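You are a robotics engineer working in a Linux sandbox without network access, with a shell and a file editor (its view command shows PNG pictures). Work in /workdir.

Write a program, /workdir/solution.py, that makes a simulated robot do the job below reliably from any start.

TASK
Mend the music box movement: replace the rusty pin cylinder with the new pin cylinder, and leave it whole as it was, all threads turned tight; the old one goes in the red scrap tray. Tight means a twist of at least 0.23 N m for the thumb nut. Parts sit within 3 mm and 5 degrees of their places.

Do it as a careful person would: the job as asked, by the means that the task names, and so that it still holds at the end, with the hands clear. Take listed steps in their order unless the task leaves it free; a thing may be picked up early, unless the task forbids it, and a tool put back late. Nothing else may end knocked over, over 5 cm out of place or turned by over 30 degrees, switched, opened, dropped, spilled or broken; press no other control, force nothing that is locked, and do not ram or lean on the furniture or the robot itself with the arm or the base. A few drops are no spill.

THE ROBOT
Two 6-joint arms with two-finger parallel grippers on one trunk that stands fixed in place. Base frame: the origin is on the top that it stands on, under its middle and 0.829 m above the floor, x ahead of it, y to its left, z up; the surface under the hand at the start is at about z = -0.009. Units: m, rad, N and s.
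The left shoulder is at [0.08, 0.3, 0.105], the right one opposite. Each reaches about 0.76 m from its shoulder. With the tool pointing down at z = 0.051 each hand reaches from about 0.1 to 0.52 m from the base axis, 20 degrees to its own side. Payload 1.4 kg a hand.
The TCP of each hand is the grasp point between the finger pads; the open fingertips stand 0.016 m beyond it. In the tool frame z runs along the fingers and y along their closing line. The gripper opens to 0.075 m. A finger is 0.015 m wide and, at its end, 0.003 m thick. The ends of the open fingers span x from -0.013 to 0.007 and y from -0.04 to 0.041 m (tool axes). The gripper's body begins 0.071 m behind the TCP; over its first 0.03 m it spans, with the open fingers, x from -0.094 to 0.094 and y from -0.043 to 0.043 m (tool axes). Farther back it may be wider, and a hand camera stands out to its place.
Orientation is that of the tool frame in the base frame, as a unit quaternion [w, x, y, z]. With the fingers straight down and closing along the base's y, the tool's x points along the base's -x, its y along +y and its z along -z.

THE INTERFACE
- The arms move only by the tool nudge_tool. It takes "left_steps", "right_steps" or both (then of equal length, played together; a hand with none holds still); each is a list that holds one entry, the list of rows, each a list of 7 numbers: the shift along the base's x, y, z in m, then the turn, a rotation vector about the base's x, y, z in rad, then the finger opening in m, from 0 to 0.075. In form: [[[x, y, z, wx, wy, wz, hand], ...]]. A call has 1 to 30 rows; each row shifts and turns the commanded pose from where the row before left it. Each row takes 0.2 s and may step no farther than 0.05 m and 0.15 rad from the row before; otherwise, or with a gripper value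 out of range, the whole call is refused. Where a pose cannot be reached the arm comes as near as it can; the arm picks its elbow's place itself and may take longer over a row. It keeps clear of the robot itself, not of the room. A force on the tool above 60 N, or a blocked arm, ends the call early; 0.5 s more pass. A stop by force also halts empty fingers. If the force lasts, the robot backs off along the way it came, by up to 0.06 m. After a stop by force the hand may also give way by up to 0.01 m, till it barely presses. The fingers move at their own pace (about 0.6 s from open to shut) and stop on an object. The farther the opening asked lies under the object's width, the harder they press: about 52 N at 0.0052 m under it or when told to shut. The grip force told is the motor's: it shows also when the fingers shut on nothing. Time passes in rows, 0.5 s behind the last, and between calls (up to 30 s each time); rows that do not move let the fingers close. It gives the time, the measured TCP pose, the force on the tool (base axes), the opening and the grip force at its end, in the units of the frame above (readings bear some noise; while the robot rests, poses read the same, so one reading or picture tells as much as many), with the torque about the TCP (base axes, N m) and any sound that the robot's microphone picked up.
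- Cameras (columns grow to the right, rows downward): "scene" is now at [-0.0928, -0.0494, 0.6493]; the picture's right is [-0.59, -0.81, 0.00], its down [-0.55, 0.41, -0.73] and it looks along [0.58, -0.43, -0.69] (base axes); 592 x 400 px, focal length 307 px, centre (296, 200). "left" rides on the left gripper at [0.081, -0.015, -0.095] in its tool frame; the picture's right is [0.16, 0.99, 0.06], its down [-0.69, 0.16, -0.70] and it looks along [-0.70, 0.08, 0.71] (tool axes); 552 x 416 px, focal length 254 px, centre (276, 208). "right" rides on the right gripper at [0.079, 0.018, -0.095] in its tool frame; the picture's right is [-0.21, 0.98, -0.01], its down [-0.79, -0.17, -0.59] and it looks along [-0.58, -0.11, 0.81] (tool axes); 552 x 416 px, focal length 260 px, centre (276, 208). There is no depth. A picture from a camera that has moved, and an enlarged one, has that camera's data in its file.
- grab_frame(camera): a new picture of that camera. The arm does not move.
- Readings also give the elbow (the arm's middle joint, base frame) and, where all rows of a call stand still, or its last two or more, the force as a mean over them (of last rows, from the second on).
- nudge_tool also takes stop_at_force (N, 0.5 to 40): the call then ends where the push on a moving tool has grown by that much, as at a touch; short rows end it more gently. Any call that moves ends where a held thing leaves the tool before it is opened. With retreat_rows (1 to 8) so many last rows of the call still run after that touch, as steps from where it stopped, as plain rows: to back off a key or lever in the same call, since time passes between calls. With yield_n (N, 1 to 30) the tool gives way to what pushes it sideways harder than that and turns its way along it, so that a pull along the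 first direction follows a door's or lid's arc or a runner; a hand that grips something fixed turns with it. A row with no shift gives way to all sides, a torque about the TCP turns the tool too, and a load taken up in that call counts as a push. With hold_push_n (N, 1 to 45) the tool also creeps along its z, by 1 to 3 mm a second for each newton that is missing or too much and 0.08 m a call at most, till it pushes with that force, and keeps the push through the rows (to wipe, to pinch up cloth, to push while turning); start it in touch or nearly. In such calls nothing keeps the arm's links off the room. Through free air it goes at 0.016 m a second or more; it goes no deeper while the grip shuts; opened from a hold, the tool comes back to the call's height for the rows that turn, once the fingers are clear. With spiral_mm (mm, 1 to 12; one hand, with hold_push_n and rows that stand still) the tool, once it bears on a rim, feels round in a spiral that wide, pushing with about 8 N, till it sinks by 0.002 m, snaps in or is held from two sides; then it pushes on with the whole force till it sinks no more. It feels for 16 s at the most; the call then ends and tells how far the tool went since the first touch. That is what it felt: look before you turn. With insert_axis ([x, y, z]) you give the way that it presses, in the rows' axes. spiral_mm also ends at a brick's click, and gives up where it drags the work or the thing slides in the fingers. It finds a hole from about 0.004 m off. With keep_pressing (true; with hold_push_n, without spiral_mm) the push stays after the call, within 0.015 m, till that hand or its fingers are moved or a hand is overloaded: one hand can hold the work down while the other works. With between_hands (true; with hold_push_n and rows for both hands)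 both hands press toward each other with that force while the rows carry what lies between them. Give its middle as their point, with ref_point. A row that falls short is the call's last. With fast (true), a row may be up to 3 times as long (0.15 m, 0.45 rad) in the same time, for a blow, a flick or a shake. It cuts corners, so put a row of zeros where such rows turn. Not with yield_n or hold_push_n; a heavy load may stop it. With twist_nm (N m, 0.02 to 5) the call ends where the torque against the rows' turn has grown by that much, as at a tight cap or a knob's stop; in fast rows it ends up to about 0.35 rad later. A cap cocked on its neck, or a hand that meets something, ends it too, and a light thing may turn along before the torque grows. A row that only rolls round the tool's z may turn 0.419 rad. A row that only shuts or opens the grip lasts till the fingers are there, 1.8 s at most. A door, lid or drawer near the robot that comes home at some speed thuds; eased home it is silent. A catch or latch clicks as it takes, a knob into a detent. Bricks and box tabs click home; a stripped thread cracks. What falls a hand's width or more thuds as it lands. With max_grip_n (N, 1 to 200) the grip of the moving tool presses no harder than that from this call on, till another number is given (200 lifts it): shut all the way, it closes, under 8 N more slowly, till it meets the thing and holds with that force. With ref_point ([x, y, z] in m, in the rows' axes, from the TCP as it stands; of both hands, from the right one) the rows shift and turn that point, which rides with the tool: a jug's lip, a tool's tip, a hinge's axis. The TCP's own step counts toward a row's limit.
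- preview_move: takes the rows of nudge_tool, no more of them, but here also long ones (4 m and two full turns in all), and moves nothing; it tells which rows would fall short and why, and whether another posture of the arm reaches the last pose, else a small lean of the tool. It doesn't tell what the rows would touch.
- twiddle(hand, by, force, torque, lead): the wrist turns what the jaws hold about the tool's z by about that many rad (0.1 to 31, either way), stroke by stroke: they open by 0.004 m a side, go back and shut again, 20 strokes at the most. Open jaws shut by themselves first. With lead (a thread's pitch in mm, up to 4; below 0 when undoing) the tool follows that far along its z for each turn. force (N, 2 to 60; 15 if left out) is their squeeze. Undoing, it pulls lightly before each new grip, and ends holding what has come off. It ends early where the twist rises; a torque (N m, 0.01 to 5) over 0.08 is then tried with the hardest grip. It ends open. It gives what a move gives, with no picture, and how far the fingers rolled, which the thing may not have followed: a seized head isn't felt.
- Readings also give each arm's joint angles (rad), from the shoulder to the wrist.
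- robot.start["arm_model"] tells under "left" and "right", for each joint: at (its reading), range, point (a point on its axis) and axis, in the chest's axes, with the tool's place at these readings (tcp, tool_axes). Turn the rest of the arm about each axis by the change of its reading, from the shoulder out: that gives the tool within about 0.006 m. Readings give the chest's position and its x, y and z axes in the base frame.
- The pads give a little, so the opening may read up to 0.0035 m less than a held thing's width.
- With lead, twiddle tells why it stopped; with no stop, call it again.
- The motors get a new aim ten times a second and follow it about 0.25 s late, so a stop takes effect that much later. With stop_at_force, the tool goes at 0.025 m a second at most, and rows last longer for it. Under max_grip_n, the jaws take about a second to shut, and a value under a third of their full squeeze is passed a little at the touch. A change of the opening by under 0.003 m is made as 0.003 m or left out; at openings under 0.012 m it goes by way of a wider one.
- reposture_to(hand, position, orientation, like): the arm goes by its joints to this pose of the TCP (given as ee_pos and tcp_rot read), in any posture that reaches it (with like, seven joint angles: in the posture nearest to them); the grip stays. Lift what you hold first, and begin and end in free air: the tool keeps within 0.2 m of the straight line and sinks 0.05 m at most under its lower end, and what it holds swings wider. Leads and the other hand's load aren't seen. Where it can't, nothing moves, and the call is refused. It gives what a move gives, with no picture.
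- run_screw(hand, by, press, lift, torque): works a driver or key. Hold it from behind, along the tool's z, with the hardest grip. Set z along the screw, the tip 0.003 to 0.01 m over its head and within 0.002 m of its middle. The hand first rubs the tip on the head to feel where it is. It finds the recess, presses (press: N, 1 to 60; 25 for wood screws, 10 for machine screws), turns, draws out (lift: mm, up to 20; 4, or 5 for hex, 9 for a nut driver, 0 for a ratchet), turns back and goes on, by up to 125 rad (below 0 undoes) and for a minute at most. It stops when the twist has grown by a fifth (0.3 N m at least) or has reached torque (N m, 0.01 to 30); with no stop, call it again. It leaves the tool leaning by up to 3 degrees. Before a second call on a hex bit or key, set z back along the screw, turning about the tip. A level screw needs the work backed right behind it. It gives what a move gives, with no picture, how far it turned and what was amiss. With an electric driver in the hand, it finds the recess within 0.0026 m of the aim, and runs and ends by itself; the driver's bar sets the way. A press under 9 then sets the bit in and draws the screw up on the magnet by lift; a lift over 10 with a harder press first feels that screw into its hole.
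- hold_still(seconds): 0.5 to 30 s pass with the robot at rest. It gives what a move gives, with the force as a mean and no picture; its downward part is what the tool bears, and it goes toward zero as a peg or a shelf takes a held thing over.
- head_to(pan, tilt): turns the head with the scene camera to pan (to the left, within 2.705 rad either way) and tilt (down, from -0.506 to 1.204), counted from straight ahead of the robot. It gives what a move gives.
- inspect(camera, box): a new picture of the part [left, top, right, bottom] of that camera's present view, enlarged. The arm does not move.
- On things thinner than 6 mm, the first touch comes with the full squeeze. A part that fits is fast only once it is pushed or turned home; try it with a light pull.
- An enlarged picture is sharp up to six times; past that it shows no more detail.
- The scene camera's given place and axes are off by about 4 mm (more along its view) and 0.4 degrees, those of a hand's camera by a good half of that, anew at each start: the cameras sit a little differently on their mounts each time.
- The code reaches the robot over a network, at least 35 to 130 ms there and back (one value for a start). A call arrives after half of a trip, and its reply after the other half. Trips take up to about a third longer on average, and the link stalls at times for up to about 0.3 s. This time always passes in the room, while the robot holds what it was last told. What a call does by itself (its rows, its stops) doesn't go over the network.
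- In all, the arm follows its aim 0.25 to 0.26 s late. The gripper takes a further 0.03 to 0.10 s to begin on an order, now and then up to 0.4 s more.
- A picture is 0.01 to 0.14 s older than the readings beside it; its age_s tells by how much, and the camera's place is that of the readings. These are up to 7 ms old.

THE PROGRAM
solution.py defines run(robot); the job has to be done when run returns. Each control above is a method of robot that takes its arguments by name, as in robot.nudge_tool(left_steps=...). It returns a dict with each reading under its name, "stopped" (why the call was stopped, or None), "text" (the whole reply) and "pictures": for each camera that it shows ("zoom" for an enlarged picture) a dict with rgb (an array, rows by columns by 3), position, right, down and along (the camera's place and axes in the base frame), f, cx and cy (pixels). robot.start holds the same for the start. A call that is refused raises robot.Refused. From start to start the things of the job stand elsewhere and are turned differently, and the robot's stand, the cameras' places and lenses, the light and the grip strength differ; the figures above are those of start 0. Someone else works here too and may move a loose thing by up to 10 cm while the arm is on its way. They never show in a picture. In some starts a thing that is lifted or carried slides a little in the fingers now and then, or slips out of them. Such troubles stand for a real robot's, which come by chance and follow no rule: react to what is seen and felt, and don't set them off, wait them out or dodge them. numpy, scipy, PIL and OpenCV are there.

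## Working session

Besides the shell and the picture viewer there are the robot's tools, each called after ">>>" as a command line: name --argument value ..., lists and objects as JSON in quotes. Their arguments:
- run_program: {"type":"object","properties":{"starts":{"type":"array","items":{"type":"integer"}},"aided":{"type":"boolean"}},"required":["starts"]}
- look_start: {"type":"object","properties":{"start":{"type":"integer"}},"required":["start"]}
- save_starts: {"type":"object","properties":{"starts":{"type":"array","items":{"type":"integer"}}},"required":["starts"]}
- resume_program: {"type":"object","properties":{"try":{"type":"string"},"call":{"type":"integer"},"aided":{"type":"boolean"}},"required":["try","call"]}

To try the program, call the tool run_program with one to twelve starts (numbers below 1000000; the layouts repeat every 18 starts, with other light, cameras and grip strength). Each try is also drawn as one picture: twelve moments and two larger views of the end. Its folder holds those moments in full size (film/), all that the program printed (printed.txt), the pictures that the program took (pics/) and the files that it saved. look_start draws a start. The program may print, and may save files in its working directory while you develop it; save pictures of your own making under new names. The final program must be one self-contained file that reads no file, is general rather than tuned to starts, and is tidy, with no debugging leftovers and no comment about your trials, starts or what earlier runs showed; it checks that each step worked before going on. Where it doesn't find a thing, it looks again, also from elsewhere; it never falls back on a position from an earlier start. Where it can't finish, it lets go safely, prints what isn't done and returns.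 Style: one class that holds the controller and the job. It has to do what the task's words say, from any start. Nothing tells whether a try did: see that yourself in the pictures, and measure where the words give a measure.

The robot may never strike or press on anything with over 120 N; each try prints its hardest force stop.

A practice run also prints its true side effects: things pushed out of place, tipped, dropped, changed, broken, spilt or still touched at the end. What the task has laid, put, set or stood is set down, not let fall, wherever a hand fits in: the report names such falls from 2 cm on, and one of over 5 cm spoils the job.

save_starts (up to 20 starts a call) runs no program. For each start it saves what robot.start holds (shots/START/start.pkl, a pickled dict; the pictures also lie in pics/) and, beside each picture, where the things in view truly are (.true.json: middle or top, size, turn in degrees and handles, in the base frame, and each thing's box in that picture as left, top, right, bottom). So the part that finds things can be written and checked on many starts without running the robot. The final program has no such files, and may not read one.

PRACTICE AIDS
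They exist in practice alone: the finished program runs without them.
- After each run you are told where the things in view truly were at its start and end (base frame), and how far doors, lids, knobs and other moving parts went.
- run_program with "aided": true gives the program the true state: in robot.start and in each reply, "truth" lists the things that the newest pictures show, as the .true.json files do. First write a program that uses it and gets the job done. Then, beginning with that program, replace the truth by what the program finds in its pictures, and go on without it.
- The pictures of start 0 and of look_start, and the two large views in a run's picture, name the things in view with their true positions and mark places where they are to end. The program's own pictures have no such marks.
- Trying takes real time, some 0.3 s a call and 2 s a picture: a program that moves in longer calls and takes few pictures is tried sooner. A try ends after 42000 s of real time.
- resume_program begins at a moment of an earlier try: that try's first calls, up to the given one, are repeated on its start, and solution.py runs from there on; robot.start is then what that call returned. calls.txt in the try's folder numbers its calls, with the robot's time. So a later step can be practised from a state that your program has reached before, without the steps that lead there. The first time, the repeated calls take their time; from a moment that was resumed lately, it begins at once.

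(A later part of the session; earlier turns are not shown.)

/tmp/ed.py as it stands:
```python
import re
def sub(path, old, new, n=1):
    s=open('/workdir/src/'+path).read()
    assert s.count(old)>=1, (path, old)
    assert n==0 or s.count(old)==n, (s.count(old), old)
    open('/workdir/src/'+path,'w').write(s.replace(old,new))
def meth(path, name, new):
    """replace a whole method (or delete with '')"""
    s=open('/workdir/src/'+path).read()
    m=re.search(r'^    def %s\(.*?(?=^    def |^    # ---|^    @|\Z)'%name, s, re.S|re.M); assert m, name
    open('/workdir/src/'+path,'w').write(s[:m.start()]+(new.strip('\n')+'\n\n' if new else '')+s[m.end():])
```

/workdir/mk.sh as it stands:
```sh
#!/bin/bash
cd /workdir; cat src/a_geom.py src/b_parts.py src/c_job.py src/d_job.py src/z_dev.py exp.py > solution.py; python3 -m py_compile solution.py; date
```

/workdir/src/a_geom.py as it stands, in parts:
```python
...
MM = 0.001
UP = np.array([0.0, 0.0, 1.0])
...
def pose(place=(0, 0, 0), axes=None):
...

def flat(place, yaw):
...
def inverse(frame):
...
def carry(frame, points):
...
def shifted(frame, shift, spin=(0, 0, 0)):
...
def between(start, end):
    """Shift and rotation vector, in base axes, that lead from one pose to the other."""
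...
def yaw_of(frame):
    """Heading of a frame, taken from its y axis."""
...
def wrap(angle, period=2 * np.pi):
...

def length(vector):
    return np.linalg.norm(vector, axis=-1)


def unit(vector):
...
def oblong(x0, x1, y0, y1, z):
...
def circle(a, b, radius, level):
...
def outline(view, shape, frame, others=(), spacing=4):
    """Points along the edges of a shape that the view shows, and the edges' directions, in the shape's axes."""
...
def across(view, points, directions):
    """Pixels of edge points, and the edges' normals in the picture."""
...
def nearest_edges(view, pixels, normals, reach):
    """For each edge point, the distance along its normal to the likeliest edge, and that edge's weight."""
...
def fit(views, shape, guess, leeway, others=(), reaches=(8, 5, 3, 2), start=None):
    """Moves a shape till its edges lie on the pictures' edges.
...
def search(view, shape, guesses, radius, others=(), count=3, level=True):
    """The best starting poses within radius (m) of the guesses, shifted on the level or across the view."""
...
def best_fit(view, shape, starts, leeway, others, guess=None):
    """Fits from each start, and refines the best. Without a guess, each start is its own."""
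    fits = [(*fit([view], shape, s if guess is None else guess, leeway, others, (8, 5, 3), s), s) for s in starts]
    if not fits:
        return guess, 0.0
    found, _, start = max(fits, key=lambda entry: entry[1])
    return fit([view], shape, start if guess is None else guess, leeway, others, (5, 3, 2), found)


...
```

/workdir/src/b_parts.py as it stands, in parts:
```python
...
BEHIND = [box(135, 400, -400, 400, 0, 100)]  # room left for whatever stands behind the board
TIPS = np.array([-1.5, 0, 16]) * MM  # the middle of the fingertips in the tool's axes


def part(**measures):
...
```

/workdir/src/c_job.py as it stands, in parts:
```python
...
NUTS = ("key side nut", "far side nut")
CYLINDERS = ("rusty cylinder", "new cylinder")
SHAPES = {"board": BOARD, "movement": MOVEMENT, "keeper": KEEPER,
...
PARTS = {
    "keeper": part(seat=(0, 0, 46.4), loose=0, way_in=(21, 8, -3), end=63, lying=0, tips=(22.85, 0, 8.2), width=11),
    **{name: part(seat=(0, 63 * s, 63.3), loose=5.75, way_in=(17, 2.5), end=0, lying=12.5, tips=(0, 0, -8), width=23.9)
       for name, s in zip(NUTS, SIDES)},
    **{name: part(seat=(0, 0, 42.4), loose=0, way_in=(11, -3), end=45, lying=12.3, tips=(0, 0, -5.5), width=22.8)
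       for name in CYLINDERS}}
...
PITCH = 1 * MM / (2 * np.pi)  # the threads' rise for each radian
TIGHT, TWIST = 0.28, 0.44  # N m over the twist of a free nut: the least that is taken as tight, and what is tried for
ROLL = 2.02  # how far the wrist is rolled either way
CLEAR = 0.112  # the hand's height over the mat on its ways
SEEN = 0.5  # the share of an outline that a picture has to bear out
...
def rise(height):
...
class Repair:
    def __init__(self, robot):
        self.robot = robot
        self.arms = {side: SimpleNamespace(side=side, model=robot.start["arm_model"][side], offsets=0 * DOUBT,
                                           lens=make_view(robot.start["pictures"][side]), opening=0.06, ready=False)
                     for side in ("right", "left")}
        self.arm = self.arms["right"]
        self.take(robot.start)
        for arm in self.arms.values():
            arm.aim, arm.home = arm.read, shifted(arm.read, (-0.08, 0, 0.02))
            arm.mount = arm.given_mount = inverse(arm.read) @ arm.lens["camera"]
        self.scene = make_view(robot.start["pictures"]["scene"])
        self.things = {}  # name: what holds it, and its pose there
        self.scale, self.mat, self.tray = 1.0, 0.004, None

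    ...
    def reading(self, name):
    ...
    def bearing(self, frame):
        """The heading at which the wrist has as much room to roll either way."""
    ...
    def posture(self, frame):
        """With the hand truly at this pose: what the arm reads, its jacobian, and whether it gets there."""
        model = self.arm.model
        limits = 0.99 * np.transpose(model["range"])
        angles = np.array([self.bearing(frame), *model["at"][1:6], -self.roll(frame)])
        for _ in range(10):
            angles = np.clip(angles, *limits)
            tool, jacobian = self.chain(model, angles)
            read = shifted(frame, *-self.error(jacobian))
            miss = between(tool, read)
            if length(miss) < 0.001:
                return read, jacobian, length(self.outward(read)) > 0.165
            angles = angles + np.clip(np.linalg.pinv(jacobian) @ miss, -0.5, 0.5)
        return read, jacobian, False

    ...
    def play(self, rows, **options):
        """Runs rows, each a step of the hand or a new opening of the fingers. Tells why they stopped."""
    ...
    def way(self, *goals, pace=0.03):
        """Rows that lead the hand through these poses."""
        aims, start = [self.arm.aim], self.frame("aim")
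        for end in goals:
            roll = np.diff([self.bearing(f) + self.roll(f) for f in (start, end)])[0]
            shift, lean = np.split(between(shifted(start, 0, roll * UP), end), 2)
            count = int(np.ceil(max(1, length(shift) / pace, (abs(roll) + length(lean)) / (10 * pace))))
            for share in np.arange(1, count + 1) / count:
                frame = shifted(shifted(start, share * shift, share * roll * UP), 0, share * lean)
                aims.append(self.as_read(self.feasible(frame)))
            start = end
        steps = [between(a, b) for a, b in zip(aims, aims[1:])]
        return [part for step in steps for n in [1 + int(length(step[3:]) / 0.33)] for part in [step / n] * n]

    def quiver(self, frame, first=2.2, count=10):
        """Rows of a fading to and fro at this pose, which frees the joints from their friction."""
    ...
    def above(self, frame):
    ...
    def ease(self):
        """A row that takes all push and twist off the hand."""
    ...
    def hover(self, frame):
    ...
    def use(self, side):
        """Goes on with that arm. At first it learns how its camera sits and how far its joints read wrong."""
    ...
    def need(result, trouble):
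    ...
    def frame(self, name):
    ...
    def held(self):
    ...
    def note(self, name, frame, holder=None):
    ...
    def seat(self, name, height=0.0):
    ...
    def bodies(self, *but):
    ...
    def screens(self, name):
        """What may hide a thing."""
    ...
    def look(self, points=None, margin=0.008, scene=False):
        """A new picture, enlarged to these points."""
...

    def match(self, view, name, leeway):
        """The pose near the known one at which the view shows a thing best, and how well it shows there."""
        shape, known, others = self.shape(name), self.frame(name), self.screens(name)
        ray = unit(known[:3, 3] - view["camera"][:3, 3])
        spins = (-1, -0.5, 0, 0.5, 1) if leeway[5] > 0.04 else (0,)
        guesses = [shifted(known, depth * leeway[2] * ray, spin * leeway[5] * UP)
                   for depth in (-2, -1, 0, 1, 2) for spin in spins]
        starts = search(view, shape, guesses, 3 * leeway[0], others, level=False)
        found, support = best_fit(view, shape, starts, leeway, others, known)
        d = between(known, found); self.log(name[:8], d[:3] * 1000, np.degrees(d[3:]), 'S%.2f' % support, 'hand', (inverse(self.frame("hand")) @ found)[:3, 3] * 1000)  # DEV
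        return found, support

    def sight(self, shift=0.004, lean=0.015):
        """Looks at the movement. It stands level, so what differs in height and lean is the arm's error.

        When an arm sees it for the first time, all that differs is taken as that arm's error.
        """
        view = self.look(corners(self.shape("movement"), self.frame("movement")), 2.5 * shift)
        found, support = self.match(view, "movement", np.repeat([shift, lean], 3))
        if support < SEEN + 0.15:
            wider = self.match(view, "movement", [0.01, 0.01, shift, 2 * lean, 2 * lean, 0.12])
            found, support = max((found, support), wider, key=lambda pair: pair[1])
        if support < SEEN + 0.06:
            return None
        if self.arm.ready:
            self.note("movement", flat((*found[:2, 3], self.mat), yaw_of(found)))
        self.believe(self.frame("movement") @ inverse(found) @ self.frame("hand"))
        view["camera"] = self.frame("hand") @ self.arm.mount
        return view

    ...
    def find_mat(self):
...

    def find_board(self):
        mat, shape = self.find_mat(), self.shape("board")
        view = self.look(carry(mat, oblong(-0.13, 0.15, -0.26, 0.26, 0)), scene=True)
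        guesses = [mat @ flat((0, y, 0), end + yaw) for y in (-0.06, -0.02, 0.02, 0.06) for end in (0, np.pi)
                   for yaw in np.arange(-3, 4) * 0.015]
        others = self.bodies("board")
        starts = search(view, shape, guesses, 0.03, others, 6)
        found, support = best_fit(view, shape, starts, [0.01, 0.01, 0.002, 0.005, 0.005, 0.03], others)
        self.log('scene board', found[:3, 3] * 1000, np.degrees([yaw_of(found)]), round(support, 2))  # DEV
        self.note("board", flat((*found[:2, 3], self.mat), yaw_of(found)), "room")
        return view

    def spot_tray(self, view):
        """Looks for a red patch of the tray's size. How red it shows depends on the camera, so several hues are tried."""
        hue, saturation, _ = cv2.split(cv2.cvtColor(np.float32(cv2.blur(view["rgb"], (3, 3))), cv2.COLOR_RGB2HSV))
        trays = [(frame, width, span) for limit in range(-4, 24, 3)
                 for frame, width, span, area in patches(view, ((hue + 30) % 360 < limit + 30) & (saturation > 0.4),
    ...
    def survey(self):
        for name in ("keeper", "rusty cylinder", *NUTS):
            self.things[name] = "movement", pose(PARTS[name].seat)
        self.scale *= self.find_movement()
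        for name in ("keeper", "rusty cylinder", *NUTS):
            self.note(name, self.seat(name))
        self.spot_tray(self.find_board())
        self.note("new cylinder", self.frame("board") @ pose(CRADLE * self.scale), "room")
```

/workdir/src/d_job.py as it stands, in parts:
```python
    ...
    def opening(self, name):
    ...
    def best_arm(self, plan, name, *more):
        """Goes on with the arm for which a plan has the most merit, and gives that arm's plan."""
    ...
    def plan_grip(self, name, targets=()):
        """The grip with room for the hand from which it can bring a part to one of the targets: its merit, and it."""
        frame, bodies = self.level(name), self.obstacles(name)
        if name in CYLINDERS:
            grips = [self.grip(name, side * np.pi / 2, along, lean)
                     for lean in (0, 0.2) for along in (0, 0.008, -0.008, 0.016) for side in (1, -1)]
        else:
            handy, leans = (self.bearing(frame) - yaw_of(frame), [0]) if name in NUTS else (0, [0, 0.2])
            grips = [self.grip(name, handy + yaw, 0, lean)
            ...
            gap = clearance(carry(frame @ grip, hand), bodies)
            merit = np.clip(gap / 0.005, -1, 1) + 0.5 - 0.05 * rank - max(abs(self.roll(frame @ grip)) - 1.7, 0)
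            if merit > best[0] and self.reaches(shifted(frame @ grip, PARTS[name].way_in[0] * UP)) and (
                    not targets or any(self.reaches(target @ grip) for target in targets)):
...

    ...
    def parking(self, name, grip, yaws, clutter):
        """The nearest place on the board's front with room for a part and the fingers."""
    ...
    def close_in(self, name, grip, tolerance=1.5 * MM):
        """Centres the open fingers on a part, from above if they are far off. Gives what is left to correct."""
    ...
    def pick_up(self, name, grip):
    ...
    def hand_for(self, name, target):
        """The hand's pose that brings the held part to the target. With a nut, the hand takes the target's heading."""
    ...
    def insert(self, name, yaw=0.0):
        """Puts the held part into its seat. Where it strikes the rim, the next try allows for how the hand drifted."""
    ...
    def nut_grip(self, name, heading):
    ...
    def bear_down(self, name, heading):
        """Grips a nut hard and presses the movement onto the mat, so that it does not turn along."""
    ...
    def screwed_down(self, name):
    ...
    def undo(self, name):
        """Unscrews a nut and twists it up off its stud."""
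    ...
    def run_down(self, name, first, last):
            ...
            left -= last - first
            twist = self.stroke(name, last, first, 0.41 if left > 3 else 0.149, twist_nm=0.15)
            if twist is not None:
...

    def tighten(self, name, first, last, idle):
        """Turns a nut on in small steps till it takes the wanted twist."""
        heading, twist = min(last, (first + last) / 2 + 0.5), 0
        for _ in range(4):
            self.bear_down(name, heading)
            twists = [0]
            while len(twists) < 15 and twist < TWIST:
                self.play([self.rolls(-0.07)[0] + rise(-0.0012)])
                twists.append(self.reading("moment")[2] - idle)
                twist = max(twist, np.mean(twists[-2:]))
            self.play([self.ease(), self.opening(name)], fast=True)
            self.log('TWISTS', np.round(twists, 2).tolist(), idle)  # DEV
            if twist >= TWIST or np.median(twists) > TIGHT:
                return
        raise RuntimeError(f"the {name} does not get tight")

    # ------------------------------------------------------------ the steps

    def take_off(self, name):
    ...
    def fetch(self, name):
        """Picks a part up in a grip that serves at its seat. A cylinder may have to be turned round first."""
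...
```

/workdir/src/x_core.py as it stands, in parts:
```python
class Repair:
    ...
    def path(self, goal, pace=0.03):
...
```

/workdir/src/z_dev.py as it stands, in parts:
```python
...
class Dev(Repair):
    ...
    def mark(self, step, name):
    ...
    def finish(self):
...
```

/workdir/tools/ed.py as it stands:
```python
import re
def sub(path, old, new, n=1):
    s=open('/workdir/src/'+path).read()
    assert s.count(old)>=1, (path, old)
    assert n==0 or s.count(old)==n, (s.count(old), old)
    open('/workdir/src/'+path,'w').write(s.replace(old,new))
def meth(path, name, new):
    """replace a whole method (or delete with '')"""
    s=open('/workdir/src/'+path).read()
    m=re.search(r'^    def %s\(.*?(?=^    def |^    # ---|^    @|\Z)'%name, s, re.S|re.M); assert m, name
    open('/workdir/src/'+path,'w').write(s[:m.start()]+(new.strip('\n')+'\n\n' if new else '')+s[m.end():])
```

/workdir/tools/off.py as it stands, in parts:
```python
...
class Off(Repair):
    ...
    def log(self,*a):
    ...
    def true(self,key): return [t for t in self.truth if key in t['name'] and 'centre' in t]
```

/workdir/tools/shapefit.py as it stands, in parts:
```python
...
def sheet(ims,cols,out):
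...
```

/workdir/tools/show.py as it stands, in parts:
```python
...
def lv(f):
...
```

View /workdir/pics/a.png

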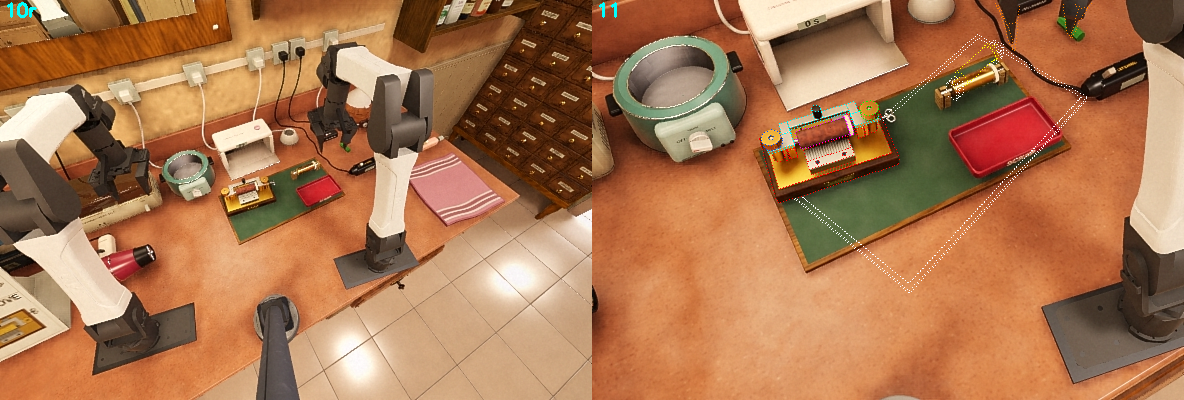

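```bash
cd /workdir && grep -h "scene board" runs/02[4-8]*/log.txt runs/030*/log.txt | awk '{printf "%s ",$NF}'; echo; for r in runs/030*; do echo -n "$(basename $r | cut -c10-): "; ./lg $(basename $r) | grep -E "=====|SINK" | awk '/=====/{printf " |%s:",$2} /SINK/{gsub(/\]/,"",$4); printf " %s",$4}' | sed 's/ |[0-3]://g; s/ |[89]://g'; echo; done; grep -h -E "^TWISTS|^LOOSEN" runs/030*/log.txt | tr -d ',' | cut -c1-120
```

```text
0.86 0.61 0.8 0.88 0.77 0.59 0.84 0.16 0.71 0.85 0.8 0.84 0.66 0.61 0.84 0.71 0.76 0.13 0.72 0.88 0.84 0.71 0.84 0.71 0.84 0.71 0.72 0.8 0.85 0.84 0.65 0.58 0.83 0.73 0.78 0.71 0.74 0.16 
38:  |4: 5.7 5.8 5.9 5.8 5.7 6.1 6.2 6 6.4
39:  |4: 0.9 |5: 5.3 -0.4 |6: 4.8 |7: 4.9
40:  |4: 2.5 |5: 8.6 0 |6: 5.3 |7: 5.3
41:  |4: 1.4 |5: 5.7 0.4 |6: 5.7 |7: 11.8 6.3
42:  |4: 0.9 |5: 10.5 0.4 |6: 5.2 |7: 11.8 6.3
43:  |4: -0.4 |5: 8.2 0.4 |6: 11.5 11.5 7.8 |7: 6.6
44:  |4: 1 |5: 5 0.3 |6: 11.6 7.4 |7: 11.9 11.8 7.4
45:  |4: 0.6 |5: 9 0.1 |6: 6.7 |7: 7.6
46:  |4: 1.8 |5: 12.5 0.3 |6: 5.1 |7: 5.8
48: 
50:  |4: 0.3 |5: 6.1 0.5 |6: 6.4 |7: 12.6 6.5
52: 
TWISTS [0.0 0.12 0.18 0.22 0.25 0.2 0.28 0.34 0.38 0.45 0.45] 0.07
TWISTS [0.0 0.19 0.24 0.31 0.35 0.35 0.37 0.24 0.18 0.27 0.37 0.45 0.54] 0.060000000000000005
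LOOSEN [-0.05 -0.25 -0.37 -0.31 -0.24 -0.29 -0.24 -0.21 -0.28 -0.29 -0.27 -0.33]
TWISTS [0.0 0.18 0.28 0.32 0.4 0.4 0.43 0.48] 0.060000000000000005
TWISTS [0.0 0.24 0.33 0.25 0.29 0.33 0.35 0.38 0.44 0.51] 0.060000000000000005
LOOSEN [-0.1 -0.36 -0.4 -0.52 -0.49 -0.47 -0.52 -0.39 -0.42 -0.42 -0.37 -0.35]
TWISTS [0.0 0.18 0.23 0.25 0.32 0.41 0.48] 0.08
TWISTS [0.0 0.19 0.24 0.29 0.31 0.36 0.4 0.5] 0.06
LOOSEN [-0.15 -0.22 -0.33 -0.38 -0.43 -0.44 -0.4 -0.41 -0.35 -0.38 -0.35 -0.32]
TWISTS [0.0 0.11 0.18 0.12 0.12 0.22 0.3 0.34 0.46 0.46] 0.065
TWISTS [0.0 0.12 0.13 0.24 0.32 0.3 0.34 0.36 0.38 0.46 0.4 0.38 0.28 0.21 0.08] 0.07500000000000001
LOOSEN [-0.14 -0.19 -0.29 -0.35 -0.34 -0.37 -0.3 -0.36 -0.31 -0.35 -0.28 -0.32]
TWISTS [0.0 0.23 0.29 0.26 0.38 0.38 0.42 0.48] 0.055
TWISTS [0.0 0.18 0.28 0.28 0.38 0.44 0.52] 0.07500000000000001
LOOSEN [-0.09 -0.32 -0.44 -0.43 -0.45 -0.44 -0.38 -0.39 -0.38 -0.33 -0.4 -0.34]
TWISTS [0.0 0.17 0.24 0.38 0.36 0.4 0.46 0.48] 0.08
TWISTS [0.0 0.16 0.24 0.34 0.38 0.39 0.46 0.53] 0.07500000000000001
LOOSEN [-0.21 -0.22 -0.4 -0.51 -0.5 -0.49 -0.5 -0.48 -0.47 -0.36 -0.42 -0.38]
TWISTS [0.0 0.26 0.31 0.37 0.37 0.46 0.5] 0.06
TWISTS [0.0 0.24 0.3 0.34 0.42 0.46] 0.055
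LOOSEN [-0.08 -0.23 -0.34 -0.44 -0.41 -0.4 -0.37 -0.32 -0.34 -0.33 -0.34 -0.26]
TWISTS [0.0 0.24 0.23 0.31 0.26 0.33 0.41 0.46 0.47] 0.04
TWISTS [0.0 0.18 0.26 0.32 0.34 0.42 0.46] 0.065
LOOSEN [-0.09 -0.22 -0.39 -0.43 -0.44 -0.41 -0.41 -0.36 -0.37 -0.29 -0.28 -0.25]
TWISTS [0.0 0.23 0.29 0.37 0.37 0.45 0.54] 0.060000000000000005
TWISTS [0.0 0.18 0.27 0.32 0.38 0.46 0.57] 0.07500000000000001
LOOSEN [-0.14 -0.31 -0.42 -0.52 -0.44 -0.4 -0.39 -0.36 -0.36 -0.31 -0.33 -0.3]
```

```bash
cd /workdir && cat > /tmp/t.py <<'E'
import sys; sys.path.insert(0,'tools')
from off import *
def trial(run,n,name,leeway,count=8):
    j=Off(run,n); view=j.v
    shape, known, others = j.shape(name), j.frame(name), j.screens(name)
    ray = unit(known[:3, 3] - view["camera"][:3, 3])
    spins = (-1, -0.5, 0, 0.5, 1) if leeway[5] > 0.04 else (0,)
    guesses = [shifted(known, depth * leeway[2] * ray, spin * leeway[5] * UP) for depth in (-2, -1, 0, 1, 2) for spin in spins]
    t=time.time(); starts = search(view, shape, guesses, 3 * leeway[0], others, count,level=False)
    print(run,n,'f',round(view['f']),'%.1fs'%(time.time()-t))
    for s in starts:
        out=[]
        for R in ((8,5,3,5,3,2),(16,12,8,5,3,5,3,2),(8,8,8,8,5,3,5,3,2),(24,16,16,12,8,8,5,3,2)):
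            f,S=fit([view],shape,known,leeway,others,R,s); out.append('%.2f'%S)
        d=between(known,s); e=between(known,f); print('  ',d[:3]*1000,np.degrees(d[5:]),out,e[:3]*1000,np.degrees(e[3:]))
for n in (88,96,104): trial('030_start52',n,'movement',np.repeat([.008,.06],3),5)
for n in (169,178): trial('030_start40',n,'new cylinder',[.004,.004,.003,.02,.02,.05],5)
E
python3 /tmp/t.py
```

```text
030_start52 88 f 445 0.3s
   [ -4.4 -18.5  -1. ] [3.4] ['0.39', '0.55', '0.40', '0.55'] [ -7.  -17.3   5.5] [-4.2 -0.8  3.2]
   [ -2.  -18.1 -11.3] [3.4] ['0.34', '0.49', '0.49', '0.55'] [ -7.  -17.3   5.6] [-4.2 -0.8  3.2]
   [ -2.6 -18.5   0.8] [3.4] ['0.35', '0.55', '0.55', '0.55'] [ -6.9 -17.3   5.6] [-4.2 -0.9  3.2]
   [ -5.2 -17.2  -3.1] [3.4] ['0.49', '0.55', '0.55', '0.55'] [ -7.  -17.3   5.5] [-4.2 -0.8  3.2]
   [ -6.3 -14.9   6.2] [3.4] ['0.55', '0.55', '0.55', '0.55'] [ -7.  -17.3   5.6] [-4.2 -0.8  3.2]
030_start52 96 f 448 0.3s
   [ -5.6 -18.1  -2.8] [3.4] ['0.38', '0.55', '0.50', '0.54'] [ -8.9 -16.9   5. ] [-4.2 -0.7  3.4]
   [ -2.8 -17.9 -12.5] [3.4] ['0.34', '0.49', '0.48', '0.55'] [ -8.9 -16.9   5.1] [-4.1 -0.7  3.4]
   [ -4.8 -19.4  -0.8] [3.4] ['0.32', '0.44', '0.41', '0.53'] [ -8.9 -16.9   5. ] [-4.2 -0.7  3.4]
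   [ -7.7 -15.4   5.1] [3.4] ['0.54', '0.53', '0.53', '0.54'] [ -8.9 -16.9   5. ] [-4.2 -0.7  3.4]
   [ -6.5 -16.8  -4.9] [3.4] ['0.48', '0.54', '0.54', '0.53'] [ -8.9 -16.9   5. ] [-4.2 -0.7  3.4]
030_start52 104 f 453 0.3s
   [ -5.4 -18.3  -2.3] [3.4] ['0.37', '0.54', '0.39', '0.55'] [ -8.3 -16.9   5. ] [-4.  -1.   3.4]
   [ -3.  -17.9 -12.7] [3.4] ['0.33', '0.48', '0.49', '0.55'] [ -8.3 -16.9   5. ] [-4.  -1.   3.4]
   [ -6.2 -17.   -4.4] [3.4] ['0.48', '0.55', '0.54', '0.55'] [ -8.3 -16.9   5. ] [-4.  -1.   3.4]
   [ -7.7 -15.1   4.9] [3.4] ['0.55', '0.55', '0.55', '0.55'] [ -8.3 -16.9   5. ] [-4.  -1.   3.4]
   [ -3.6 -18.3  -0.4] [3.4] ['0.29', '0.54', '0.44', '0.54'] [ -8.4 -16.9   5. ] [-4.  -1.   3.4]
030_start40 169 f 818 0.1s
   [ 0.9 -3.7 -2.3] [0.] ['0.47', '0.47', '0.47', '0.46'] [ 0.7 -3.4 -0.3] [-0.1  0.   0.4]
   [ 2.  -4.4 -5. ] [0.] ['0.44', '0.47', '0.45', '0.47'] [ 0.7 -3.4 -0.3] [-0.1  0.   0.4]
   [ 0.4 -4.  -2.6] [-1.4] ['0.45', '0.45', '0.45', '0.47'] [ 0.7 -3.3 -0.3] [-0.1  0.   0.4]
   [ 0.4 -4.  -2.6] [1.4] ['0.62', '0.62', '0.63', '0.47'] [ 0.8 -3.3 -0.7] [-0.   0.   0.4]
   [ 2.  -4.4 -5. ] [1.4] ['0.63', '0.62', '0.62', '0.46'] [ 0.7 -3.3 -0.3] [-0.1  0.   0.4]
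030_start40 178 f 824 0.1s
   [ 2.  -0.  -2.1] [-1.4] ['0.46', '0.46', '0.46', '0.47'] [1.8 0.5 0.7] [-0.2  0.   0.3]
   [1.  0.7 0.7] [0.] ['0.47', '0.47', '0.47', '0.47'] [1.8 0.6 0.8] [-0.2  0.   0.4]
   [ 2.1  0.4 -2.1] [0.] ['0.47', '0.47', '0.47', '0.47'] [1.8 0.6 0.8] [-0.2  0.   0.4]
   [1.  0.7 0.7] [-1.4] ['0.46', '0.46', '0.46', '0.47'] [1.8 0.6 0.8] [-0.2  0.   0.4]
   [ 3.4 -0.8 -4.6] [0.] ['0.41', '0.47', '0.34', '0.47'] [1.8 0.6 0.8] [-0.1  0.   0.4]
```

```bash
cd /workdir && cat > tools/borne.py <<'E'
import sys; sys.path.insert(0,'/workdir/tools')
from off import *
def borne_im(view,shape,f,others,sc=1):
    p,d=outline(view,shape,f,others); px,nr=across(view,carry(f,p),d@f[:3,:3].T); o,w=nearest_edges(view,px,nr,2)
    b=w*np.exp(-(o/1.5)**2); im=cv2.resize(view['rgb'],None,fx=sc,fy=sc)
    for q,x,ww in zip(px,b,w): cv2.circle(im,tuple(np.int32((q+.5)*sc)),1,(0,255,0) if x>.5 else (0,120,255) if ww>.5 else (255,0,255),-1)
    print(len(p),b.mean().round(2),w.mean().round(2)); return im
E
cat > /tmp/t.py <<'E'
import sys; sys.path.insert(0,'tools')
from borne import *
ims=[]
def trial(run,n,name,leeway,ks):
    j=Off(run,n); view=j.v
    shape, known, others = j.shape(name), j.frame(name), j.screens(name)
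    ray = unit(known[:3, 3] - view["camera"][:3, 3])
    spins = (-1, -0.5, 0, 0.5, 1) if leeway[5] > 0.04 else (0,)
    guesses = [shifted(known, depth * leeway[2] * ray, spin * leeway[5] * UP) for depth in (-2, -1, 0, 1, 2) for spin in spins]
    starts = search(view, shape, guesses, 3 * leeway[0], others, 5,level=False)
    for k in ks:
        f,S=fit([view],shape,known,leeway,others,(16,12,8,5,3,5,3,2),starts[k]); print(S); ims.append(borne_im(view,shape,f,others))
trial('030_start40',169,'new cylinder',[.004,.004,.003,.02,.02,.05],(0,3))
trial('030_start52',88,'movement',np.repeat([.008,.06],3),(0,))
trial('030_start52',15,'movement',np.repeat([.008,.06],3),(0,))
sheet(ims,2,'pics/a.png')
E
python3 /tmp/t.py
```

```text
0.4680670553545238
325 0.46 0.64
0.6221637199300057
324 0.63 0.74
0.548014462954312
1174 0.55 0.66
0.7716726011324083
938 0.77 0.86
```

View /workdir/pics/a.png

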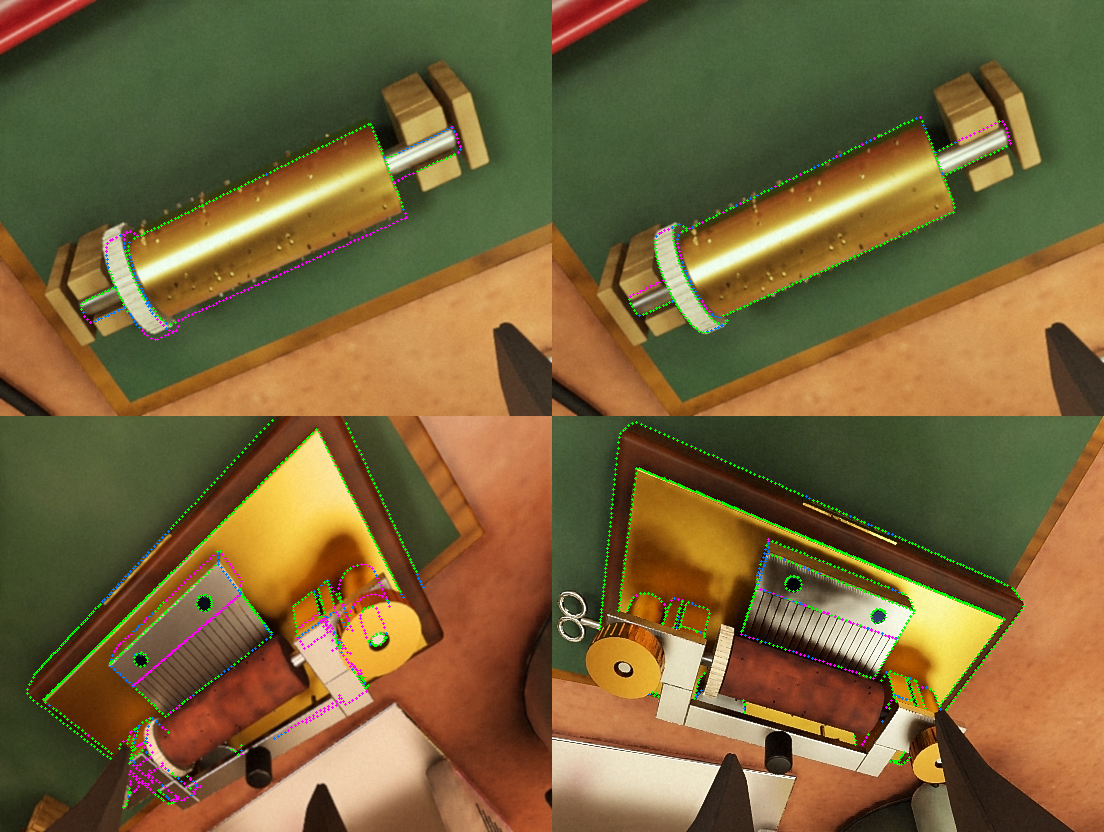

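```bash
cd /workdir && cat > /tmp/e.py <<'E'
import sys; sys.path.insert(0,'tools')
from ed import *
a,c,d='a_geom.py','c_job.py','d_job.py'
meth(c,'match','''
    def match(self, view, name, leeway):
        """The pose near the known one at which the view shows a thing best, and how well it shows there."""
        shape, known = self.shape(name), self.frame(name)
        ray = unit(known[:3, 3] - view["camera"][:3, 3])
        found, support = known, 0.0
        for share in (1, 0.4, 0.25):
            spins = np.linspace(-1, 1, 5 + 2 * int(share * leeway[5] / 0.08)) if leeway[5] > 0.04 else [0]
            guesses = [shifted(found, share * depth * leeway[2] * ray, share * spin * leeway[5] * UP)
                       for depth in (-2, -1, 0, 1, 2) for spin in spins]
            self.note(name, found)
            others = self.screens(name)
            starts = search(view, shape, guesses, 3 * share * leeway[0], others, 3 if share == 1 else 5, False)
            found, support = max((found, support), best_fit(view, shape, starts, leeway, others, known), key=second)
            if not 0.3 < support < SEEN + 0.12:
                break
        self.note(name, known)
        d = between(known, found); self.log(name[:8], d[:3] * 1000, np.degrees(d[3:]), 'S%.2f' % support + '*' * (share < 1), 'hand', (inverse(self.frame("hand")) @ found)[:3, 3] * 1000)  # DEV
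        return found, support
''')
sub(c,"key=lambda pair: pair[1])","key=second)")
sub(a,'''def length(vector):''','''def second(pair):
    return pair[1]


def length(vector):''')
sub(a,"key=lambda entry: entry[1])","key=second)")
sub(c,"[0.01, 0.01, shift, 2 * lean, 2 * lean, 0.12]","[0.012, 0.012, shift, 2 * lean, 2 * lean, 0.4]")
meth(c,'find_board','''
    def find_board(self):
        mat, shape, others = self.find_mat(), self.shape("board"), self.bodies("board")
        for yaws in (np.arange(-3, 4) * 0.015, np.arange(-30, 31) * 0.02):
            view = self.look(carry(mat, oblong(-0.13, 0.15, -0.26, 0.26, 0)), scene=True)
            guesses = [mat @ flat(0, end + yaw) @ pose((0, y, 0))
                       for y in (-0.06, -0.02, 0.02, 0.06) for end in (0, np.pi) for yaw in yaws]
            starts = search(view, shape, guesses, 0.03, others, 6)
            found, support = best_fit(view, shape, starts, [0.01, 0.01, 0.002, 0.005, 0.005, 0.03], others)
            self.log('scene board', found[:3, 3] * 1000, np.degrees([yaw_of(found)]), round(support, 2))  # DEV
            if support > SEEN:
                break
        self.need(support > 0.6 * SEEN, "the repair board's edges are not in sight")
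        self.note("board", flat((*found[:2, 3], self.mat), yaw_of(found)), "room")
        return view
''')
E
python3 /tmp/e.py; cat > /tmp/t.py <<'E'
import sys; sys.path.insert(0,'tools')
from off import *
def trial(run,n,name,leeway):
    j=Off(run,n); t=time.time(); j.match(j.v,name,leeway); print('   %.1fs'%(time.time()-t))
for n in (88,96,104): trial('030_start52',n,'movement',np.repeat([.008,.06],3))
for n in (169,178): trial('030_start40',n,'new cylinder',[.004,.004,.003,.02,.02,.05])
trial('030_start44',309,'movement',[0.012, 0.012, .004, .03,.03, 0.4])
import subprocess
for l in subprocess.getoutput("grep -H 'scene board' runs/02[4-8]*/log.txt runs/030*/log.txt | grep -E ' 0\.[15].$'").split('\n'):
    run=l.split('/')[1]; n=int(l.split('#')[1].split()[0]); j=Off(run,n); sc=lv('runs/%s/v%03d.pkl'%(run,n-1)) if glob.glob('runs/%s/v%03d.pkl'%(run,n-1)) else None
    if sc is None or sc['f']>400: sc=[v for v in map(lv,sorted(glob.glob('runs/%s/v00*.pkl'%run))) if v['f']<400][0]
    j.face=lambda p:None; j.scene=sc; print(l[5:],[(t['centre'],t['yaw']) for t in j.true('board')]); t=time.time()
    j.things={k:v for k,v in j.things.items() if k not in ('tray','new cylinder')}; j.find_board(); print('   %.1fs'%(time.time()-t))
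E
python3 /tmp/t.py 2>&1 | grep -v Warn
```

```text
  for l in subprocess.getoutput("grep -H 'scene board' runs/02[4-8]*/log.txt runs/030*/log.txt | grep -E ' 0\.[15].$'").split('\n'):
movement [ -7.  -17.4   5.3] [-4.3 -0.6  3.2] S0.62* hand [  0.9  -1.8 109.2]
   0.9s
movement [ -8.9 -17.    4.9] [-4.2 -0.6  3.4] S0.67* hand [ -1.1   0.5 111.5]
   1.4s
movement [ -8.5 -17.    4.6] [-4.2 -0.6  3.3] S0.68* hand [ -1.2  -3.7 113.8]
   1.4s
new cyli [-0.6 -3.5 -1.5] [-0.1 -0.1  0.2] S0.63* hand [-0.7 -2.  94.4]
   0.4s
new cyli [ 0.6  0.4 -0.6] [ 0.1 -0.   0.2] S0.64* hand [-0.6  0.4 95.4]
   0.4s
movement [-17.3  -1.9   0.3] [  0.3  -0.1 -16. ] S0.74* hand [ 57.8 -19.1  72.5]
   1.6s
024_start19/log.txt:#9 scene board [ 256.5 -325.6    3.9] [-8.6] 0.59 [([0.258, -0.326, 0.011], -99.0)]
scene board [ 256.5 -325.6    3.9] [-8.6] 0.59
   0.6s
024_start6/log.txt:#9 scene board [ 280.9 -245.6    4. ] [3.1] 0.16 [([0.283, -0.249, 0.011], -101.0)]
scene board [ 282.3 -235.8    3.8] [1.9] 0.16
scene board [ 283.  -240.9    3. ] [-11.1] 0.65
   3.8s
025_start30/log.txt:#9 scene board [ 290.6 -310.1    3.9] [17.6] 0.13 [([0.306, -0.246, 0.015], -95.0)]
scene board [ 291.7 -310.     3.9] [17.] 0.13
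scene board [ 299.  -247.5    3.4] [-5.3] 0.7
   3.5s
030_start43/log.txt:#9 scene board [ 280.2 -282.3    3. ] [-1.5] 0.58 [([0.291, -0.28, 0.017], -92.0)]
scene board [ 280.2 -282.3    3. ] [-1.5] 0.58
   0.5s
030_start52/log.txt:#11 scene board [ 350.9 -158.3    4.1] [33.1] 0.16 []
scene board [ 382.6 -192.7    3.9] [34.4] 0.17
scene board [ 357.6 -110.4    4.2] [11.3] 0.83
   3.3s
```

```bash
cd /workdir && cat > /tmp/e.py <<'E'
import sys; sys.path.insert(0,'tools')
from ed import *
a,b,c,d='a_geom.py','b_parts.py','c_job.py','d_job.py'
sub(b,'''in the tool's axes
''','''in the tool's axes
WRIST = np.array([-46, 0, -165]) * MM  # where the wrist's axes meet
''')
meth(c,'roll','''
    def heading(self, frame):
        return self.bearing(frame) + wrap(yaw_of(frame) - self.bearing(frame))

    def roll(self, frame):
        return self.heading(frame) - self.bearing(frame @ pose(WRIST))
''')
sub(c,"[self.bearing(frame), *model","[self.bearing(frame @ pose(WRIST)), *model")
sub(c,"roll = np.diff([self.bearing(f) + self.roll(f) for f in (start, end)])[0]","roll = self.heading(end) - self.heading(start)")
sub(c,"ROLL = 2.02","ROLL = 2.04")
sub(c,"self.scale, self.mat, self.tray = 1.0, 0.004, None","self.scale, self.mat, self.tray, self.first_place = 1.0, 0.004, None, None")
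sub(c,'''        self.spot_tray(self.find_board())''','''        self.first_place = self.frame("movement")
        self.spot_tray(self.find_board())''')
sub(d,'''            merit = np.clip(gap / 0.005, -1, 1) + 0.5 - 0.05 * rank - max(abs(self.roll(frame @ grip)) - 1.7, 0)
''','''            roll = max(abs(self.roll(frame @ grip)), min((abs(self.roll(t @ grip)) for t in targets), default=0))
            merit = np.clip(gap / 0.005, -1, 1) + 0.5 - 0.05 * rank - max(roll - 1.6, 0)
''')
meth(d,'stroke','''
    def stroke(self, name, start, end, slow=False, **options):
        """Turns a nut from one heading of the hand to another, and comes back open.

        It presses the movement onto the mat and eases it back to where it first stood.
        Gives the twist at the end, or None if it was stopped.
        """
        miss = self.close_in(name, self.nut_grip(name, start), 2 * MM) if self.arm.opening else rise(0.002)
        press, origin = rise(0.014 if slow or self.screwed_down(name) else 0.005), self.frame("aim")
        drift = carry(self.first_place, PARTS[name].seat * self.scale) - self.seat(name)[:3, 3]
        back = np.r_[np.clip(0.4 * drift, -0.0025, 0.0025), 0, 0, 0]
        rolls = self.rolls(end - start, 0.149 if slow else 0.41)
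        rows = [0, -press, *np.add(rolls, back / len(rolls)), press + rise((end - start) * PITCH) + 0.7 * miss]
        if self.play(rows, max_grip_n=40, fast=not slow, **options):
            self.play([self.opening(name)])
            return None
        twist = self.reading("moment")[2]
        self.play([self.opening(name), -back, *self.rolls(start - end), *self.quiver(origin)], fast=True)
        return twist
''')
sub(d,"0.41 if left > 3 else 0.149, twist_nm","left < 3, twist_nm")
meth(d,'tighten','''
    def tighten(self, name, first, last, idle):
        """Turns a nut on in small steps till it has taken the wanted twist twice, or the movement turns along."""
        heading, yaw, peaks = min(last, (first + last) / 2 + 0.8), yaw_of(self.frame("movement")), [0, 0]
        while len(peaks) < 9 and min(peaks[-2:]) < TWIST:
            self.bear_down(name, heading)
            twists = [0, 0]
            while len(twists) < 10 and np.mean(twists[-2:]) < TWIST:
                self.play([self.rolls(-0.07)[0] + rise(-0.0018)])
                twists.append(self.reading("moment")[2] - idle)
            self.play([self.ease(), self.opening(name)], fast=True)
            self.log('TWISTS', np.round(twists, 2).tolist(), idle)  # DEV
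            peaks.append(np.convolve(twists, [0.5, 0.5]).max())
            self.sight(lean=0.03)
            if peaks[-1] > TIGHT and (len(peaks) > 5 or wrap(yaw - yaw_of(self.frame("movement"))) > 0.12):
                return
        self.need(max(peaks) > TIGHT, f"the {name} does not get tight")
''')
E
python3 /tmp/e.py; cat > exp.py <<'E'
def run(robot):
    j=Dev(robot); rng=np.random.default_rng(int(abs(robot.start['right_ee_pos'][0])*1e5+abs(robot.start['left_ee_pos'][2])*1e7))
    try:
        j.survey(); j.use('right')
        for name in (*NUTS,'keeper',*CYLINDERS):
            try:
                j.mark(j.take_off,name)
                if name in NUTS: j.undo(name)
                elif name=='new cylinder': j.fetch(name)
                else: j.pick_up(name,j.best_arm(j.plan_grip,name))
                grip=j.hand_for(name,np.eye(4))
                goal=j.hand_for(name,j.seat(name)) if name=='new cylinder' else pose(j.frame('tray')[:3,3],j.frame('hand')) if name in CYLINDERS else j.parking(name,grip,[yaw_of(j.frame('movement'))],np.empty((0,3)))@grip
                rows=j.way(j.above(j.frame('hand')),shifted(j.above(goal),0,[*rng.normal(0,.2,2),0]))
                k=rng.integers(1,len(rows)) if name!='new cylinder' else rng.integers(len(rows)//2,len(rows)+1)
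                local=j.things[name][1]; j.note(name,j.frame(name),'room')
                j.play([*rows[:k-1],j.opening(name),*rows[k-1:k+1]],fast=True); j.note(name,j.frame('hand')@local)
                last=j.frame(name); j.arm.opening=.07
                key={'keeper':'keeper','rusty cylinder':'rusty','new cylinder':'new pin'}.get(name,'nut')
                for off in ((0,0,0),(-.05,.04,0)):
                    j.hover(shifted(last,off)); j.look(); n0=j.n
                    j.look([*last[:2,3],.02],.06+PARTS[name].end)
                    ts=sorted([t for t in j.truth if key in t['name'] and 'centre' in t],key=lambda t:length(np.array(t['centre'])-[*last[:2,3],0])+(t['centre'][2]>.055))
                    j.look(np.array(ts[0]['centre']),.02+PARTS[name].end)
                    j.log('DROP',name,n0,'from',carry(inverse(j.frame('movement')),last[:3,3])*1000,'at',*[(carry(inverse(j.frame('movement')),t['centre'])*1000,t['yaw'],t['tilt']) for t in ts])
            except (LookupError,RuntimeError) as e:
                j.log('SKIP',name,e); j.play([.05])
                for h in j.held(): j.note(h,j.frame(h),'room')
    finally: j.finish()
E
./mk.sh
```

```text
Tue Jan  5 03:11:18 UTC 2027
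```

>>> run_program --starts '[54]' --aided true

```text
start 54: the program ran to its end; ended at 348 s after 181 calls; force stops 0; side effects: none; picture: runs/031_start54/film.png
truly, at the start (base frame, m): new pin cylinder middle [0.328, -0.382, 0.022], turned -93.0 degrees; bearing keeper middle [0.32, -0.17, 0.056], turned -82.0 degrees; thumb nut middle [0.302, -0.108, 0.058], turned 149.0 degrees; thumb nut middle [0.32, -0.234, 0.057], turned -82.0 degrees; rusty pin cylinder middle [0.311, -0.171, 0.042], turned -82.0 degrees; hair dryer switch middle [0.348, 0.252, 0.038], turned to -0.0 degrees (shut 0.0, open 50.0); hot roller middle [0.358, 0.309, 0.021], turned 87.0 degrees; nail lamp button middle [0.514, -0.295, 0.1], slid to -0.0 (shut 0.0, open 0.003); hair dryer middle [0.329, 0.22, 0.026], turned -93.0 degrees; cleaner start button middle [0.437, 0.395, 0.016], slid to -0.0 (shut 0.0, open 0.003); nail lamp middle [0.497, -0.239, 0.043], turned -93.0 degrees; roller heater lid middle [0.517, 0.196, 0.092], turned to -0.0 degrees (shut 0.0, open 95.0); repair board middle [0.286, -0.258, 0.008], turned -93.0 degrees; music box movement middle [0.305, -0.172, 0.03], turned -82.0 degrees; ultrasonic cleaner lid middle [0.511, 0.441, 0.09], turned to -0.0 degrees (shut 0.0, open 100.0); roller heater middle [0.518, 0.196, 0.026], turned -93.0 degrees
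truly, at the end (base frame, m): new pin cylinder middle [0.335, -0.303, 0.011], turned -49.0 degrees; bearing keeper middle [0.385, -0.163, 0.009], turned -76.0 degrees; thumb nut middle [0.261, -0.109, 0.027], turned 71.0 degrees; thumb nut middle [0.353, -0.28, 0.005], turned -114.0 degrees; rusty pin cylinder middle [0.312, -0.169, 0.042], turned -81.0 degrees; red scrap tray top [0.231, -0.374, 0.002], turned -93.0 degrees; hair dryer switch middle [0.348, 0.252, 0.038], turned to -0.0 degrees (shut 0.0, open 50.0); hot roller middle [0.358, 0.309, 0.021], turned 87.0 degrees; music box movement middle [0.307, -0.17, 0.03], turned -81.0 degrees; repair board middle [0.286, -0.258, 0.008], turned -93.0 degrees; hair dryer middle [0.329, 0.22, 0.026], turned -93.0 degrees; cleaner start button middle [0.437, 0.395, 0.016], slid to -0.0 (shut 0.0, open 0.003); roller heater lid middle [0.517, 0.196, 0.092], turned to -0.0 degrees (shut 0.0, open 95.0); ultrasonic cleaner lid middle [0.511, 0.441, 0.09], turned to -0.0 degrees (shut 0.0, open 100.0); roller heater middle [0.518, 0.196, 0.026], turned -93.0 degrees; hair dryer cord middle [0.573, 0.339, 0.046]
truly, parts that move: hair dryer switch turns from 0 (shut) to 50 (open) degrees: -0 at the start, -0 to -0 on the way, -0 at the end; nail lamp button slides from 0 (shut) to 3 (open) mm: -0 at the start, -0 to -0 on the way, -0 at the end; cleaner start button slides from 0 (shut) to 3 (open) mm: -0 at the start, -0 to -0 on the way, -0 at the end; roller heater lid turns from 0 (shut) to 95 (open) degrees: -0 at the start, -0 to -0 on the way, -0 at the end; ultrasonic cleaner lid turns from 0 (shut) to 100 (open) degrees: -0 at the start, -0 to -0 on the way, -0 at the end; wax heat dial turns from 0 (shut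) to 140 (open) degrees: 0 at the start, 0 to 0 on the way, 0 at the end; roller heater switch turns from 0 (shut) to 50 (open) degrees: -0 at the start, -0 to -0 on the way, -0 at the end
```

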